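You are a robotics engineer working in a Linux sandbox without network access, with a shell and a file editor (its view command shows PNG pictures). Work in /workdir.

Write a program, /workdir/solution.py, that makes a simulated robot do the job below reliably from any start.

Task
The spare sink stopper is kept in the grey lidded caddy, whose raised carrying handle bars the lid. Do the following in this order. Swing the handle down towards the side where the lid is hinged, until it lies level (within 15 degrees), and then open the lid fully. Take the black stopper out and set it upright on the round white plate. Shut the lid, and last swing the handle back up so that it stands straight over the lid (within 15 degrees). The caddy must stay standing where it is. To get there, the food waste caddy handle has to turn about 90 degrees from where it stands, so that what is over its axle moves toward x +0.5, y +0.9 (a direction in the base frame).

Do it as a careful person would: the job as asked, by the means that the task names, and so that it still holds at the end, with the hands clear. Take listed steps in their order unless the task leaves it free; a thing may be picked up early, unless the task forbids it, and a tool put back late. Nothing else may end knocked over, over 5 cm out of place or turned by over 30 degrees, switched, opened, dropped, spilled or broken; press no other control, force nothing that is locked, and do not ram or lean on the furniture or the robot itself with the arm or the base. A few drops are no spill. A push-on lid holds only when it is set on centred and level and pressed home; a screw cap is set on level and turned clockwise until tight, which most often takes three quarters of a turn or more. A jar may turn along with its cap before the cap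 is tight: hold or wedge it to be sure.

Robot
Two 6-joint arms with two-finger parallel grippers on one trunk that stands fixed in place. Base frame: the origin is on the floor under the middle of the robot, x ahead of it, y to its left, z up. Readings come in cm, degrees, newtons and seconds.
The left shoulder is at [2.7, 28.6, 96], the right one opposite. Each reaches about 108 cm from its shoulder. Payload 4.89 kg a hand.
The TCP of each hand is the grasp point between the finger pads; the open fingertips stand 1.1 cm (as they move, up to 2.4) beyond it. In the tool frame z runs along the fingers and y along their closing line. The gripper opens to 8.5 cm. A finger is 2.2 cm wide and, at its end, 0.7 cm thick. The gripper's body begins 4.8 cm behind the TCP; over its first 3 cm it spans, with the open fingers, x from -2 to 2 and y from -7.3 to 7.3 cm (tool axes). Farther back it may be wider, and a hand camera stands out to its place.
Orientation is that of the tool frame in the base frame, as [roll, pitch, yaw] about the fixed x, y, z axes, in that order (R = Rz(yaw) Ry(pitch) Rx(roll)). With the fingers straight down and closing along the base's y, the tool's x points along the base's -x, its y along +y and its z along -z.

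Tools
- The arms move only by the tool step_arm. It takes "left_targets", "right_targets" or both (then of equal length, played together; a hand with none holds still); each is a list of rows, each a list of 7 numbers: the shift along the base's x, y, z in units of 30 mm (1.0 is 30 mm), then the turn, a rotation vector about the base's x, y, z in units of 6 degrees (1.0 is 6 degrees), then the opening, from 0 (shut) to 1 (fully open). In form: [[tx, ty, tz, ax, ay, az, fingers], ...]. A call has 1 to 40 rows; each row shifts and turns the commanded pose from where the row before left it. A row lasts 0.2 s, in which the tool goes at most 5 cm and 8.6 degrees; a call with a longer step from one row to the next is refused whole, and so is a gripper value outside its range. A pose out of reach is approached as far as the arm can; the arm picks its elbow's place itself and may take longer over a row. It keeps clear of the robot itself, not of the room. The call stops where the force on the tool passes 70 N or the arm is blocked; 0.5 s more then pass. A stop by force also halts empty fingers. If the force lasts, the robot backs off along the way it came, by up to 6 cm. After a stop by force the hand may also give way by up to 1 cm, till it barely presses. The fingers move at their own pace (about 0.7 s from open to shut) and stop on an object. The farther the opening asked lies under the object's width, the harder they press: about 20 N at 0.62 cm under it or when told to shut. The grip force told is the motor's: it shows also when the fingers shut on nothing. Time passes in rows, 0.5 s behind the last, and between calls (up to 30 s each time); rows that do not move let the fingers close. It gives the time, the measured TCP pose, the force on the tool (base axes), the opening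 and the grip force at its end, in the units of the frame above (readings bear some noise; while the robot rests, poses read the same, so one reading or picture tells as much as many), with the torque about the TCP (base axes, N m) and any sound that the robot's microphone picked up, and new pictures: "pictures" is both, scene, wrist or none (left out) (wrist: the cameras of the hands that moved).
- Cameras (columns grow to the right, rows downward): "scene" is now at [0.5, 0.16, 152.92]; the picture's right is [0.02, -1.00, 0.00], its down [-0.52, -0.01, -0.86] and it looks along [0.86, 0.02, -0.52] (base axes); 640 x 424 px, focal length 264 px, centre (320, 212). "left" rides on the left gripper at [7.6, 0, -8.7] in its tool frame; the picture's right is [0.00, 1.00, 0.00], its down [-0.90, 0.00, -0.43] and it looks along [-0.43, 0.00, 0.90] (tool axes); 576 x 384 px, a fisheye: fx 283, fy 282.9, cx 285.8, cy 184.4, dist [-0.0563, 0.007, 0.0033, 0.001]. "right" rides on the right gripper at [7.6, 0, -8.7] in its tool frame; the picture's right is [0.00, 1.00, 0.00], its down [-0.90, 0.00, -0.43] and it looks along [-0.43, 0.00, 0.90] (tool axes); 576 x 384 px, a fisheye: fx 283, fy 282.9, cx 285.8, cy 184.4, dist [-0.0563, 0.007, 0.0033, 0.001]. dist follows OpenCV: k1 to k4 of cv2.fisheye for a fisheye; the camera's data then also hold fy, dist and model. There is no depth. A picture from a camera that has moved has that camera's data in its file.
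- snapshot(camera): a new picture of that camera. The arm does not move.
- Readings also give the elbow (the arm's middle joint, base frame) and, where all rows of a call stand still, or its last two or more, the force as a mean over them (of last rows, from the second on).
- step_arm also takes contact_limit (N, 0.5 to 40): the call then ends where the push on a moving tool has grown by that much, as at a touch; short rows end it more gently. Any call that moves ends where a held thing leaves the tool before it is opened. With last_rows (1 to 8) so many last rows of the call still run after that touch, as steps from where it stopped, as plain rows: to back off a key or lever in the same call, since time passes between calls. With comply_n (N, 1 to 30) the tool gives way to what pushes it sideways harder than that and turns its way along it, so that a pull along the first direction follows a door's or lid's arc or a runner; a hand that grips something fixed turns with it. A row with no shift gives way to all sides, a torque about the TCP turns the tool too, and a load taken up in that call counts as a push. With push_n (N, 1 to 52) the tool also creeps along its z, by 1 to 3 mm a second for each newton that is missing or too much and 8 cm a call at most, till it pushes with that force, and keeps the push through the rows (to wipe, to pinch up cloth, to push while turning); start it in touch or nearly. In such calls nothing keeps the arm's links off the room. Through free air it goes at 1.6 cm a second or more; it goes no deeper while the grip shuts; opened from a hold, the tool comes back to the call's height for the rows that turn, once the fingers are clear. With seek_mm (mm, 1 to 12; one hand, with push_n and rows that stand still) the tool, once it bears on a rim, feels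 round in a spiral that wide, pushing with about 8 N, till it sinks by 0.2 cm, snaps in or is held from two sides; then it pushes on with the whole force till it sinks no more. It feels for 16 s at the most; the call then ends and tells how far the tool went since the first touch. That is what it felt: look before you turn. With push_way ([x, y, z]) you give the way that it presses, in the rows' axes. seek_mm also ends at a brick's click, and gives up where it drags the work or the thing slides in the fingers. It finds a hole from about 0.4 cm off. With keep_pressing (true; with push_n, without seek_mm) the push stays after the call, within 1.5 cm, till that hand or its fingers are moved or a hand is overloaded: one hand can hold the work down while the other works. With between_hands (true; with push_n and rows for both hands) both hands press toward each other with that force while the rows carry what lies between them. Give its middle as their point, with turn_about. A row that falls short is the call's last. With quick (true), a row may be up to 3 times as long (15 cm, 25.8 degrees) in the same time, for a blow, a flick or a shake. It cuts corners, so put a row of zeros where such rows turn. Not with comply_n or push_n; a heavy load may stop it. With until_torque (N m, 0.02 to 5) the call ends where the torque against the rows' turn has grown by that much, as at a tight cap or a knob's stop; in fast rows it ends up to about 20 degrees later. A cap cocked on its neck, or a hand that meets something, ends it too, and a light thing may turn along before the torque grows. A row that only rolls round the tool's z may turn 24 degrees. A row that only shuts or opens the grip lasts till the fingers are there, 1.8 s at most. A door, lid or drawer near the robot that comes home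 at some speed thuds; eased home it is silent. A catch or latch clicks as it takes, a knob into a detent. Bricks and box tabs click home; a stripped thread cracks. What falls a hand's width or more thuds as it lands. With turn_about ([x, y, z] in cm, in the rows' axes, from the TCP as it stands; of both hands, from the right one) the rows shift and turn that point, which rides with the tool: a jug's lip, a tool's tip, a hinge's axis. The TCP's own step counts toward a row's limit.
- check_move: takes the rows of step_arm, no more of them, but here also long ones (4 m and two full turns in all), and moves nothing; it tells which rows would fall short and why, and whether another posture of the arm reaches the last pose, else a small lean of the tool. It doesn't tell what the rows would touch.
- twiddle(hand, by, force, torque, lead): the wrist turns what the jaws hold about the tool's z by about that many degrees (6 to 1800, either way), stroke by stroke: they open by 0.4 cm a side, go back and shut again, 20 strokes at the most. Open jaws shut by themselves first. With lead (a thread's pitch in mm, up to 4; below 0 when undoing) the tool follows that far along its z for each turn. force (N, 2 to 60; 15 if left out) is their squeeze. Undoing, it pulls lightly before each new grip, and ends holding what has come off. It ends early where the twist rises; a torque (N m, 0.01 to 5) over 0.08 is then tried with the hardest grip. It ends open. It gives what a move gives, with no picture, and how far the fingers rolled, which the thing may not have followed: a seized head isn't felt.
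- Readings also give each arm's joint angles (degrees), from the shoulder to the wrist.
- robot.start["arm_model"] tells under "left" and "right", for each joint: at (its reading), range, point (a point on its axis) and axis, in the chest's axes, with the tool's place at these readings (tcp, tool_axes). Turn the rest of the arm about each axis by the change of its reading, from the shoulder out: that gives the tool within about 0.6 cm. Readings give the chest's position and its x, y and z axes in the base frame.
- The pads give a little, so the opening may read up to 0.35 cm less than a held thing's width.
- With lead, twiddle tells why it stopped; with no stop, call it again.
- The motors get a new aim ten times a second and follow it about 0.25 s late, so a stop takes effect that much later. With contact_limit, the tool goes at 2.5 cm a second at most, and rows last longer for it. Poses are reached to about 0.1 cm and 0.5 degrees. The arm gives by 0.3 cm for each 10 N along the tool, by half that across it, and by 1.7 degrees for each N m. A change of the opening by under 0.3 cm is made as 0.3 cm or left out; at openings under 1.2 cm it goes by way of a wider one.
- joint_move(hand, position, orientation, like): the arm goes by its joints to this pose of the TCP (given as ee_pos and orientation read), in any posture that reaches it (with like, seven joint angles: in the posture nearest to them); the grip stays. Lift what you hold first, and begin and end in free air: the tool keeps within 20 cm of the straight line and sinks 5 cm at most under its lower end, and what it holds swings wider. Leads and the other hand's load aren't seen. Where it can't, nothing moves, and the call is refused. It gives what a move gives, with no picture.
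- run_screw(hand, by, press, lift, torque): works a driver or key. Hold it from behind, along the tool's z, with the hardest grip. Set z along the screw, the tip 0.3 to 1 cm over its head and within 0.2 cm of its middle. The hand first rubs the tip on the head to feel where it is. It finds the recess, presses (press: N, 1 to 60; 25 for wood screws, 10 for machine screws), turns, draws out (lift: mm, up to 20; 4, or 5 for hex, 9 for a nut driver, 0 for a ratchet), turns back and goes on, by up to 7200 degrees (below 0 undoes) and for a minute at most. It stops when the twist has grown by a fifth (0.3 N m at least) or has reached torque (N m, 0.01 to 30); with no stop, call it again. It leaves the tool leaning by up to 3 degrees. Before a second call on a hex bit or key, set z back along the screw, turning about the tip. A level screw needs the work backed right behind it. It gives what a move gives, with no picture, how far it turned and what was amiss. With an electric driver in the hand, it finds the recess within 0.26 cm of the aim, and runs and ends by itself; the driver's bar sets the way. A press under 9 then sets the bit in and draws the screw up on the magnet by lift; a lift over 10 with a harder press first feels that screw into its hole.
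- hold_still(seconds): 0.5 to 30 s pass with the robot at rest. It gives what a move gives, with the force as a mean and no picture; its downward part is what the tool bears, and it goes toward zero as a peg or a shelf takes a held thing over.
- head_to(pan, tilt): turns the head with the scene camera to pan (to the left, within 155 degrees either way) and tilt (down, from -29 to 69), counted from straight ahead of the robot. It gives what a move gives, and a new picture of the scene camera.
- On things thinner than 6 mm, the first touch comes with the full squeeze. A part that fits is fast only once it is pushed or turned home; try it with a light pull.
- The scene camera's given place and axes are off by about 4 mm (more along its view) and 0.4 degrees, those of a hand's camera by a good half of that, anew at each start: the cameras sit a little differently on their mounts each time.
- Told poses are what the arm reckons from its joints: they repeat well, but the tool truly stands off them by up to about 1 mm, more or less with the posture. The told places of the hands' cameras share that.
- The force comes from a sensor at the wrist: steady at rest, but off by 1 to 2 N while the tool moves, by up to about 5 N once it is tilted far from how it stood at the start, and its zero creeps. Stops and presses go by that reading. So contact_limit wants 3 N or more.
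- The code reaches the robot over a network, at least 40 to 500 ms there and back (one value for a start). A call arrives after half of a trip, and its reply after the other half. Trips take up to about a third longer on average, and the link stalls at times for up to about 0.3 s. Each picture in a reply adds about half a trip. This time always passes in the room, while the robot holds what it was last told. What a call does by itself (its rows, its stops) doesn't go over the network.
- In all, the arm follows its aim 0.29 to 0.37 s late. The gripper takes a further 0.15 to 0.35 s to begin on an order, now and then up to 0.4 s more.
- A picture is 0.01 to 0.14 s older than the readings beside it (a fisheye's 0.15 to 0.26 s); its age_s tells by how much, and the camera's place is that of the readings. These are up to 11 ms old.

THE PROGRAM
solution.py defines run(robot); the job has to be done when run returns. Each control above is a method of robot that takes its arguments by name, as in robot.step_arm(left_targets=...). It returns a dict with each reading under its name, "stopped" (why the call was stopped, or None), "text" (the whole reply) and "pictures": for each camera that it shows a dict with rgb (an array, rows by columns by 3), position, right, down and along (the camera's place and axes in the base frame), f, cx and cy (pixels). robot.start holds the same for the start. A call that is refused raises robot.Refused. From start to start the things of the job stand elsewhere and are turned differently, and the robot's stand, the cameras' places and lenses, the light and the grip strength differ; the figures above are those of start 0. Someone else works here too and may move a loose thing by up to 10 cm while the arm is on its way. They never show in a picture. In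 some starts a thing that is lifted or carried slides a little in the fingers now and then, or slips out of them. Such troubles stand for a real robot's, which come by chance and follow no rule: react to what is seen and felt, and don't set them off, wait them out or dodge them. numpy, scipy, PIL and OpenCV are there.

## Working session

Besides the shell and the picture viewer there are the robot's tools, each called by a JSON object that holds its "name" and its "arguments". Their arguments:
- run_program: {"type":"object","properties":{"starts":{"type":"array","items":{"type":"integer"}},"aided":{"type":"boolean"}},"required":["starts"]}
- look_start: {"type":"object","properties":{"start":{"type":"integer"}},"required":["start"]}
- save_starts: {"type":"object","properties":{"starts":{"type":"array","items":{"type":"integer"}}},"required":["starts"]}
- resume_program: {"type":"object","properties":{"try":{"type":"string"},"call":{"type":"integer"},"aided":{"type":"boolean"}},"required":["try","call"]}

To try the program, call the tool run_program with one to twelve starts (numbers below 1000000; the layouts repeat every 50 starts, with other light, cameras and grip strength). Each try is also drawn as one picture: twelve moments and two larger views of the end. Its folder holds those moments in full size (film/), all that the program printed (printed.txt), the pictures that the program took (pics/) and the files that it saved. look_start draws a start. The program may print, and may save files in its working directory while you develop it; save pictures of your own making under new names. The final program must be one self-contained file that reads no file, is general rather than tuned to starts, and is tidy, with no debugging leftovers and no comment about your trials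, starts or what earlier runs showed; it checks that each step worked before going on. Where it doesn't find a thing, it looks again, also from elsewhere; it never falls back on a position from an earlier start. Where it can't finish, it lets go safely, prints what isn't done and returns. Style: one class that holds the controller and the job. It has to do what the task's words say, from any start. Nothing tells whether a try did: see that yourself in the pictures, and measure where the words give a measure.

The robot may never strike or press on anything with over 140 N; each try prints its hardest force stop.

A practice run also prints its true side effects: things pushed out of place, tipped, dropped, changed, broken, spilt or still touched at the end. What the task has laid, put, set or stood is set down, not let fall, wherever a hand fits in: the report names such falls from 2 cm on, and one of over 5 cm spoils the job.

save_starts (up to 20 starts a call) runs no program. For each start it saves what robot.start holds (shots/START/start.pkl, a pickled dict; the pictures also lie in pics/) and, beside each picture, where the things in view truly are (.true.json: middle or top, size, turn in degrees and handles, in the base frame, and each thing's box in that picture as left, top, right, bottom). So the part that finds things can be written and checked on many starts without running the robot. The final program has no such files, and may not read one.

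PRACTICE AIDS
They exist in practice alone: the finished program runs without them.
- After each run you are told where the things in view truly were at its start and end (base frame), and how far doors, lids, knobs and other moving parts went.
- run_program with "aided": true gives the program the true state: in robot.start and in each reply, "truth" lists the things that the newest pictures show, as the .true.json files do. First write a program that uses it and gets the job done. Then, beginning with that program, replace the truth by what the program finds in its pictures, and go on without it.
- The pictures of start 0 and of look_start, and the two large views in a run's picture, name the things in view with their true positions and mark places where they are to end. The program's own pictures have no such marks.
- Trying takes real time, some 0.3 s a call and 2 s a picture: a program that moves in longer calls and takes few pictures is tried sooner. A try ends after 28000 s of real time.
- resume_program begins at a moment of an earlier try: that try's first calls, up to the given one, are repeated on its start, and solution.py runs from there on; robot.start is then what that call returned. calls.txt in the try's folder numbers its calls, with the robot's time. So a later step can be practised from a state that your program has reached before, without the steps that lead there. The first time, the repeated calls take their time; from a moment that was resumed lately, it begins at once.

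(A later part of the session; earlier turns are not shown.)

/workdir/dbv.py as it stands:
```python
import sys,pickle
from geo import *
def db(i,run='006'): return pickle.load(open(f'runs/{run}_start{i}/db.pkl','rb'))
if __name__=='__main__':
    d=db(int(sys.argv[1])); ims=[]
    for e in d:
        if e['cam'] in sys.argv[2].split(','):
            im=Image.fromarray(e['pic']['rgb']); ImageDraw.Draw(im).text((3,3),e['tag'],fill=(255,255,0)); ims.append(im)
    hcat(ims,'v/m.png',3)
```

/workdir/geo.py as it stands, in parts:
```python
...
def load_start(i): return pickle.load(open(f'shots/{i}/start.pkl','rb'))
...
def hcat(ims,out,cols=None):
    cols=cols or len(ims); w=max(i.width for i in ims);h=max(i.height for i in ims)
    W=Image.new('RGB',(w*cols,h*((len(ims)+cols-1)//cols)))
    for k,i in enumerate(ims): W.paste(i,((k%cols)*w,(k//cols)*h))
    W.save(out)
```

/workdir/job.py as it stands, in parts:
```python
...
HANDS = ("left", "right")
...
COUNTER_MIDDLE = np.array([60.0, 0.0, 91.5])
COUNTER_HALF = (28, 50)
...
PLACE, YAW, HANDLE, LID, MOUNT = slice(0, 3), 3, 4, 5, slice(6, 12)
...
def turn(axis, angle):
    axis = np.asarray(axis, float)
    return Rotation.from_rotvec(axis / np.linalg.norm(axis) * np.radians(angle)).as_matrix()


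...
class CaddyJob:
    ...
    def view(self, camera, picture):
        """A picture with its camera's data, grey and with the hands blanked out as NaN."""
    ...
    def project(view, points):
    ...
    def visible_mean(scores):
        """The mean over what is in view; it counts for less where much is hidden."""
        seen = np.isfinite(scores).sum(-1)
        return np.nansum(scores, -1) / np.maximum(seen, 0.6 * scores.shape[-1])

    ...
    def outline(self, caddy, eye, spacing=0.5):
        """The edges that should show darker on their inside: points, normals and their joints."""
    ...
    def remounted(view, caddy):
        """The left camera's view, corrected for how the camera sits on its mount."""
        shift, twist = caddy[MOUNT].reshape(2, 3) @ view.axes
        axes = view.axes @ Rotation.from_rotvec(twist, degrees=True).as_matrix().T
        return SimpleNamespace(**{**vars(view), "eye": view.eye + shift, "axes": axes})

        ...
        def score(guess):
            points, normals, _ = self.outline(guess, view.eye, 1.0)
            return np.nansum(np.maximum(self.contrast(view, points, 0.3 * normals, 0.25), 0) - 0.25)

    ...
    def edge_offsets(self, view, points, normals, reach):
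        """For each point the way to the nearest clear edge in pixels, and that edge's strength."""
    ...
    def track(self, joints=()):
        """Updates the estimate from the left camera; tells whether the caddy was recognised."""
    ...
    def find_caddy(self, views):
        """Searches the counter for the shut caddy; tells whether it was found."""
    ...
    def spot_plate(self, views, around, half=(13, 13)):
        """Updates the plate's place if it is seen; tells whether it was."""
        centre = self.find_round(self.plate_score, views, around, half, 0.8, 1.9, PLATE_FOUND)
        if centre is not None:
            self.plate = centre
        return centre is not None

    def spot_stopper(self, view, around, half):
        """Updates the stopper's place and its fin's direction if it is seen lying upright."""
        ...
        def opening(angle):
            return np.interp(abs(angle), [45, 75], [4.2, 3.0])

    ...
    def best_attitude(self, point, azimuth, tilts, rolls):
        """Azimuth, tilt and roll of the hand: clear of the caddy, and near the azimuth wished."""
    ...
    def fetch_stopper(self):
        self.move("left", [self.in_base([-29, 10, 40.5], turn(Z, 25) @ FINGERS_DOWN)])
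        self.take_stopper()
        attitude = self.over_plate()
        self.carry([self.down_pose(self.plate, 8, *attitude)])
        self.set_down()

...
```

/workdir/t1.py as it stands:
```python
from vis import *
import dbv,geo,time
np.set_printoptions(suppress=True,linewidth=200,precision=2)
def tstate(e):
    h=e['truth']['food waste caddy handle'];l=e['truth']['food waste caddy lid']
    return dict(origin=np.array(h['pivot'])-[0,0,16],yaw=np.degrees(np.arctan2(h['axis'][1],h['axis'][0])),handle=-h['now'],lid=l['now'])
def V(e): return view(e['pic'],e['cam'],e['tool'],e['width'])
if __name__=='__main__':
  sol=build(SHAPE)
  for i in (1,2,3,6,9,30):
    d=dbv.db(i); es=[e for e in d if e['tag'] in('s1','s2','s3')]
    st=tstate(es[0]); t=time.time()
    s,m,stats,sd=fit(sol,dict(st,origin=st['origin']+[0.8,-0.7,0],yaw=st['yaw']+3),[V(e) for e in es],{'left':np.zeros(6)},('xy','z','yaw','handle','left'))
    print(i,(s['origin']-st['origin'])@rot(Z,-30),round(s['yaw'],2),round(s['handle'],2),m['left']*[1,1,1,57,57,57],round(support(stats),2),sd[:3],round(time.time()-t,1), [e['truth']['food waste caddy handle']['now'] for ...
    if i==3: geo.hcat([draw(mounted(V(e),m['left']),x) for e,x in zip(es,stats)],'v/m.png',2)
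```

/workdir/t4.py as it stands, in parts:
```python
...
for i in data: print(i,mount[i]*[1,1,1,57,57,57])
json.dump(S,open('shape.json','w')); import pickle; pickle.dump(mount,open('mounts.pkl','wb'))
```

```bash
cd /workdir && sed -i 's/turn(Z, 25) @ FINGERS_DOWN/turn(Y, -25) @ FINGERS_DOWN/; /axes = axes @ turn(Z, 0)/d' job.py && cat > t9.py <<'EOF'
import job,dbv,time,numpy as np,sys
from job import *
from t1 import tstate
from geo import load_start,truth
np.set_printoptions(suppress=True,linewidth=200,precision=2)
class J(CaddyJob):
    def feed(s,e):
        s.e=e; r={}
        for h in HANDS:
            r[h+'_ee_pos']=e['tool'][h][0]; r[h+'_orientation']=Rotation.from_matrix(e['tool'][h][1]).as_euler('xyz',degrees=True); r[h+'_grip_width']=e['width'][h]
        s.reading=r; s.opening['right']=0 if e['width']['right']<1 else 3
    def look(s,c): return s.view(c,s.e['pic'])
    def fit(s,*a):
        r=super().fit(*a); s.shares.append(round(float(r[2]),2)); return r
    def find_round(s,score,views,around,half,step,height,least):
        c=super().find_round(score,views,around,half,step,height,-9)
        s.sc=round(float(np.mean([s.visible_mean(score(v,c[None,None])) for v in views])),2)
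        return c if s.sc>least else None
if __name__=='__main__':
  for i in map(int,sys.argv[1:]):
    class R: start=load_start(i); Refused=ValueError
    j=J(R); t=time.time(); views=[j.view(*x) for x in R.start['pictures'].items()]
    print(i,j.find_caddy(views),j.caddy[:6],j.spot_plate(views,COUNTER_MIDDLE,COUNTER_HALF),j.sc,j.plate,round(time.time()-t,1))
    for e in dbv.db(i):
        j.feed(e); t=time.time(); j.shares=[]
        if e['cam']=='left' and e['tag'] not in('lifted','lift','shut'):
            ok=j.track(() if e['tag'] in('s3','before tab','at open lid','before handle') else (LID,HANDLE)); tr=tstate(e)
            print(f"  {e['tag']:14}",ok,j.shares,(j.caddy[:3]-tr['origin'])@turn(Z,-30),j.caddy[3:6]-[tr['yaw'],tr['handle'],tr['lid']],round(time.time()-t,1),j.caddy[6:] if e['tag'] in('s3','end') else '')
        if e['cam']=='right' and e['tag'] in('plate','over plate','placed'):
            print('  ',e['tag'],j.spot_plate([j.look('right')],j.plate),j.sc,(j.plate-e['truth']['side plate']['centre'])[:2],end='')
        if e['cam']=='right' and e['tag'] in('in0','in2','placed'):
            c=np.array(e['truth']['sink stopper']['centre'])
            print('  ',e['tag'],j.spot_stopper(j.look('right'),c+1.13,20),j.sc,(j.stopper.place-c)[:2],j.stopper.fin,end='\n' if e['tag']=='placed' else '')
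            if e['tag']=='in2': print(j.best_attitude(j.stopper.place,j.stopper.fin,range(-4,17,2),range(-12,13,4)),round(time.time()-t,1))
EOF
python t9.py 1 2 3 6 9 30
```

```text
1 True [ 61.7   10.3   91.5  -29.05   0.     0.  ] True 0.75 [ 58.4 -18.   93.4] 7.9
  s1             True [0.67] [-0.02  0.07  0.31] [ 0.26 -3.09 64.38] 1.0 
  s2             False [0.38, 0.31] [-0.02  0.07  0.31] [ 0.26 -3.09 64.38] 2.5 
  s3             False [0.15, 0.37] [-0.02  0.07  0.31] [ 0.26 -3.09 64.38] 0.7 [ 0.   -0.05  0.06  0.03 -0.01 -0.01]
  side_down      False [0.44, 0.41] [-0.02  0.07  0.31] [  0.26 -97.09  64.38] 3.2 
  top_down       True [0.62] [-0.01  0.14  0.32] [ 0.04 -1.01 61.97] 1.3 
  before tab     False [0.34, 0.16] [-0.01  0.14  0.32] [ 0.04 -1.01 61.97] 0.8 
  open           False [0.28, 0.31] [-0.01  0.14  0.32] [  0.04  -1.01 -46.03] 2.8 
   plate True 0.49 [ 0.2 -0.1]   in0 True 0.69 [0.33 0.03] 90   in2 True 0.88 [0.23 0.03] 90[-70.   4.   0.] 0.9
   over plate True 0.39 [0.  0.5]   placed True 0.41 [ 0.4 -0.3]   placed True 0.96 [0.33 0.03] 114
  open           False [0.47, 0.33] [-0.01  0.14  0.32] [  0.04  -1.01 -46.03] 2.7 
  at open lid    False [0.34, 0.32] [-0.01  0.14  0.32] [  0.04  -1.01 -46.03] 0.6 
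  side_down      True [0.56, 0.6] [-0.36 -0.07  0.31] [-0.11 -0.83  9.96] 3.4 
  before handle  False [0.26, 0.19] [-0.36 -0.07  0.31] [-0.11 -0.83  9.96] 0.8 
  end            False [0.36, 0.39] [-0.36 -0.07  0.31] [-0.11 93.07  9.96] 2.7 [ 0.   -0.03  0.08  0.02  0.   -0.  ]
2 True [ 57.1    9.6   91.5  -29.05   0.     0.  ] True 0.7 [ 43.6 -34.   93.4] 6.3
  s1             True [0.95] [ 0.24  0.2  -0.05] [-0.15 -0.5   0.12] 1.5 
  s2             True [0.89] [ 0.24 -0.37 -0.04] [-0.14  0.37  0.02] 1.4 
  s3             True [0.88] [-0.08 -0.18 -0.05] [-0.08  0.32 -0.04] 0.3 [-0.04 -0.23 -0.23  0.11  0.06  0.03]
  side_down      True [0.82] [-0.09 -0.28 -0.06] [ 0.03 -0.37  0.21] 1.7 
  top_down       True [0.83] [-0.   -0.18 -0.04] [0.02 0.19 0.45] 1.4 
  before tab     True [0.73] [-1.71 -1.81  0.1 ] [-4.04  0.23  0.38] 0.2 
  open           True [0.62] [-0.12 -0.12  0.07] [0.1  0.73 1.12] 1.1 
   plate True 0.49 [ 0.2 -0.2]   in0 True 0.69 [0.53 0.13] 90   in2 True 0.86 [0.43 0.13] 93[-70.   6.   4.] 1.0
   over plate True 0.52 [0.2 0.2]   placed True 0.47 [ 0.6 -0.4]   placed True 0.98 [ 0.53 -0.17] 114
  open           True [0.64] [ 0.01 -0.17  0.05] [-0.14  0.43  1.25] 1.3 
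  at open lid    True [0.92] [-0.01 -0.14  0.  ] [ 0.56 -0.25  0.07] 0.2 
  side_down      True [0.82] [-0.07 -0.1  -0.  ] [ 0.32 -0.64  0.21] 1.3 
  before handle  False [0.52, 0.52] [-0.07 -0.1  -0.  ] [ 0.32 -0.64  0.21] 0.8 
  end            True [0.9] [-0.05 -0.21 -0.  ] [-0.13  0.2   0.07] 1.6 [-0.07 -0.17 -0.31  0.05  0.21 -0.06]
3 True [ 66.5    4.8   91.5  -29.05   0.     0.  ] True 0.65 [ 50.6 -39.   93.4] 8.3
  s1             True [0.93] [ 0.22 -0.23  0.  ] [-0.23 -0.62  0.05] 0.9 
  s2             True [0.89] [-0.09 -0.07 -0.01] [-0.39  0.2  -0.21] 0.9 
  s3             True [0.87] [ 0.08 -0.15 -0.01] [-0.34  0.13 -0.11] 0.2 [0.04 0.13 0.12 0.04 0.01 0.01]
  side_down      True [0.82] [ 0.01 -0.17 -0.01] [-0.15 -0.8   0.19] 1.1 
  top_down       True [0.85] [ 0.08 -0.07 -0.03] [-0.31  0.69  0.2 ] 1.1 
  before tab     False [0.44, 0.34] [ 0.08 -0.07 -0.03] [-0.31  0.69  0.2 ] 0.6 
  open           True [0.47, 0.66] [ 0.11 -0.07 -0.06] [-0.18  0.15  0.79] 2.7 
   plate True 0.54 [ 0.7 -0.4]   in0 True 0.69 [0.63 0.03] 90   in2 True 0.76 [0.53 0.03] 90[-70.   6.   4.] 1.3
   over plate True 0.61 [ 0.3 -0. ]   placed True 0.54 [ 0.5 -0.4]   placed True 0.93 [ 0.43 -0.17] 114
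  open           True [0.66] [ 0.21 -0.1  -0.07] [-0.09 -0.02  0.74] 1.0 
  at open lid    True [0.94] [ 0.24 -0.01 -0.16] [ 0.55 -0.49 -0.3 ] 0.3 
  side_down      True [0.81] [ 0.07 -0.03 -0.16] [ 0.07 -0.94  0.35] 1.2 
  before handle  False [0.54, 0.54] [ 0.07 -0.03 -0.16] [ 0.07 -0.94  0.35] 0.6 
  end            True [0.9] [ 0.14 -0.14 -0.15] [-0.14 -0.04  0.01] 1.3 [-0.    0.08  0.18  0.    0.14 -0.07]
6 True [ 57.1   14.9   91.5  -29.05   0.     0.  ] True 0.78 [ 40.  -30.8  93.4] 7.7
  s1             True [0.91] [0.22 0.17 0.19] [-0.4  -0.28  0.28] 1.2 
  s2             True [0.89] [0.11 0.1  0.2 ] [-0.29  0.03 -0.35] 1.0 
  s3             True [0.87] [0.26 0.14 0.22] [-0.28 -0.01 -0.24] 0.2 [ 0.11  0.03  0.11  0.08 -0.03 -0.06]
  side_down      True [0.82] [0.2  0.24 0.21] [ 0.28 -1.25 -0.09] 0.9 
  top_down       True [0.84] [0.19 0.3  0.22] [-0.03  0.16  0.13] 1.1 
  before tab     False [0.5, 0.38] [0.19 0.3  0.22] [-0.03  0.16  0.13] 0.6 
  open           True [0.68] [0.2  0.22 0.23] [ 0.57 -0.84 -0.02] 1.3 
   plate True 0.56 [ 0.5 -0.2]   in0 True 0.59 [ 0.33 -0.07] 90   in2 True 0.61 [ 0.33 -0.07] 90[-75.   6.   0.] 1.0
   over plate True 0.58 [0.1 0.2]   placed True 0.52 [-0.3  0.2]   placed True 0.87 [ 0.33 -0.17] 111
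  open           True [0.69] [0.16 0.25 0.23] [ 0.52 -0.73  0.01] 1.1 
  at open lid    True [0.95] [0.14 0.18 0.01] [ 0.64 -0.97 -0.55] 0.2 
  side_down      True [0.81] [0.1  0.1  0.02] [ 0.35 -1.24  0.6 ] 1.1 
  before handle  False [0.54, 0.54] [0.1  0.1  0.02] [ 0.35 -1.24  0.6 ] 0.7 
  end            True [0.91] [0.13 0.05 0.02] [-0.31 -0.11 -0.21] 1.3 [ 0.07 -0.12  0.21  0.12 -0.07 -0.07]
9 True [ 60.5   15.1   91.5  -29.05   0.     0.  ] True 0.58 [ 64.6 -14.4  93.4] 6.4
  s1             True [0.95] [-0.31 -0.48 -0.22] [-0.48 -0.53  0.04] 1.3 
  s2             True [0.89] [-0.4   0.29 -0.21] [-0.4   0.2  -0.19] 1.5 
  s3             True [0.86] [-0.02 -0.17 -0.21] [-0.48  0.17 -0.05] 0.2 [-0.11  0.42  0.31 -0.15 -0.05  0.06]
  side_down      True [0.82] [-0.01 -0.24 -0.21] [-0.28 -0.73  0.43] 0.9 
  top_down       True [0.87] [ 0.   -0.17 -0.22] [-0.34  0.36  0.27] 0.9 
  before tab     True [0.88] [ 0.56  0.81 -0.1 ] [-2.4   0.4  -0.04] 0.1 
  open           True [0.6] [ 0.15 -0.14 -0.11] [ 0.07 -0.23  0.61] 0.9 
   plate True 0.56 [0.2 0.1]   in0 True 0.76 [0.43 0.23] 90   in2 True 0.85 [0.33 0.23] 90[-75.   2.   0.] 1.2
   over plate True 0.44 [0.2 0.3]   placed True 0.59 [0.2 0.1]   placed True 0.96 [0.23 0.13] 114
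  open           True [0.62] [ 0.19 -0.17 -0.12] [-0.08 -0.19  0.67] 1.4 
  at open lid    True [0.88] [ 0.15 -0.18 -0.13] [ 0.35 -0.65 -0.24] 0.3 
  side_down      True [0.79] [-0.02 -0.13 -0.13] [-0.14 -0.67  0.38] 1.4 
  before handle  False [0.5, 0.5] [-0.02 -0.13 -0.13] [-0.14 -0.67  0.38] 0.6 
  end            True [0.85] [-0.04 -0.19 -0.13] [-0.23  0.05  0.16] 1.2 [-0.15  0.46  0.23 -0.2   0.06 -0.03]
30 True [ 56.9    4.8   91.5  -29.05   0.     0.  ] True 0.68 [ 47.4 -24.4  93.4] 6.1
  s1             True [0.96] [-0.09 -0.06  0.06] [-0.41 -0.28  0.16] 1.0 
  s2             True [0.88] [-0.1  0.   0.1] [-0.27 -0.03  0.05] 0.9 
  s3             True [0.88] [-0.1  -0.05  0.12] [-0.34  0.11 -0.01] 0.2 [-0.03 -0.    0.03 -0.01 -0.01  0.  ]
  side_down      True [0.81] [-0.09 -0.13  0.11] [-0.13 -0.67  0.04] 0.9 
  top_down       True [0.84] [-0.07 -0.09  0.12] [-0.38  0.19  0.18] 0.9 
  before tab     True [0.86] [-1.61 -1.88  0.12] [-6.31  0.18  0.24] 0.1 
  open           False [0.47, 0.46] [-1.61 -1.88  0.12] [  -6.31    0.18 -107.76] 2.6 
   plate True 0.48 [ 0.  -0.1]   in0 True 0.66 [ 0.23 -0.37] 93   in2 True 0.74 [ 0.13 -0.17] 90[-80.   0.   8.] 0.9
   over plate True 0.49 [-0.2  0.3]   placed True 0.45 [-0.4  0.3]   placed True 0.95 [ 0.13 -0.37] 114
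  open           False [0.48, 0.48] [-1.61 -1.88  0.12] [  -6.31    0.18 -107.76] 3.1 
  at open lid    True [0.68] [-0.71 -0.02  0.12] [  -0.51    0.08 -107.76] 0.2 
  side_down      True [0.81] [-0.1  -0.07  0.11] [-0.09 -0.68 -0.17] 1.4 
  before handle  False [0.49, 0.49] [-0.1  -0.07  0.11] [-0.09 -0.68 -0.17] 0.7 
  end            True [0.86] [-0.16 -0.1   0.11] [-0.16  0.12 -0.13] 1.1 [-0.03 -0.    0.02 -0.03  0.   -0.02]
```

```bash
cd /workdir && cat > t10.py <<'EOF'
from t9 import *
import pickle,geo
from PIL import Image,ImageDraw
def overlay(j,caddy,pic,scale=1.5):
    v=j.remounted(j.view('left',pic),caddy); P,N,Jn=j.outline(caddy,v.eye); off,g,px=j.edge_offsets(v,P,N,3)
    rgb=pic['rgb'].copy(); rgb[np.isnan(v.grey),2]=110
    im=Image.fromarray(rgb).resize((int(rgb.shape[1]*scale),int(rgb.shape[0]*scale)),Image.BICUBIC); d=ImageDraw.Draw(im)
    for uv,o,gg in zip((j.project(v,P)+0.5)*scale,off,g):
        c=(0,0,255) if np.isnan(gg) else (255,255,0) if gg<0.04 else (0,255,0) if abs(o)<1.5 else (255,0,0) if o>0 else (255,0,255)
        d.ellipse([uv[0]-1,uv[1]-1,uv[0]+1,uv[1]+1],fill=c)
    return im
if __name__=='__main__':
    i=30; m=pickle.load(open('mounts.pkl','rb'))[i]
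    class R: start=load_start(i)
    j=J(R); ims=[]
    for p in j.parts: p.outlined=True
    for e in dbv.db(i):
        if e['cam']=='left' and e['tag'] in('before tab','open','at open lid','before handle','side_down'):
            j.feed(e); tr=tstate(e); c=np.r_[tr['origin'],-30,tr['handle'],tr['lid'],m[:3],np.degrees(m[3:])]
            ims.append(overlay(j,c,e['pic']))
    geo.hcat([ims[k] for k in (1,2,4,6)],'v/m.png',2)
EOF
python t10.py
```

```text
(no output)
```

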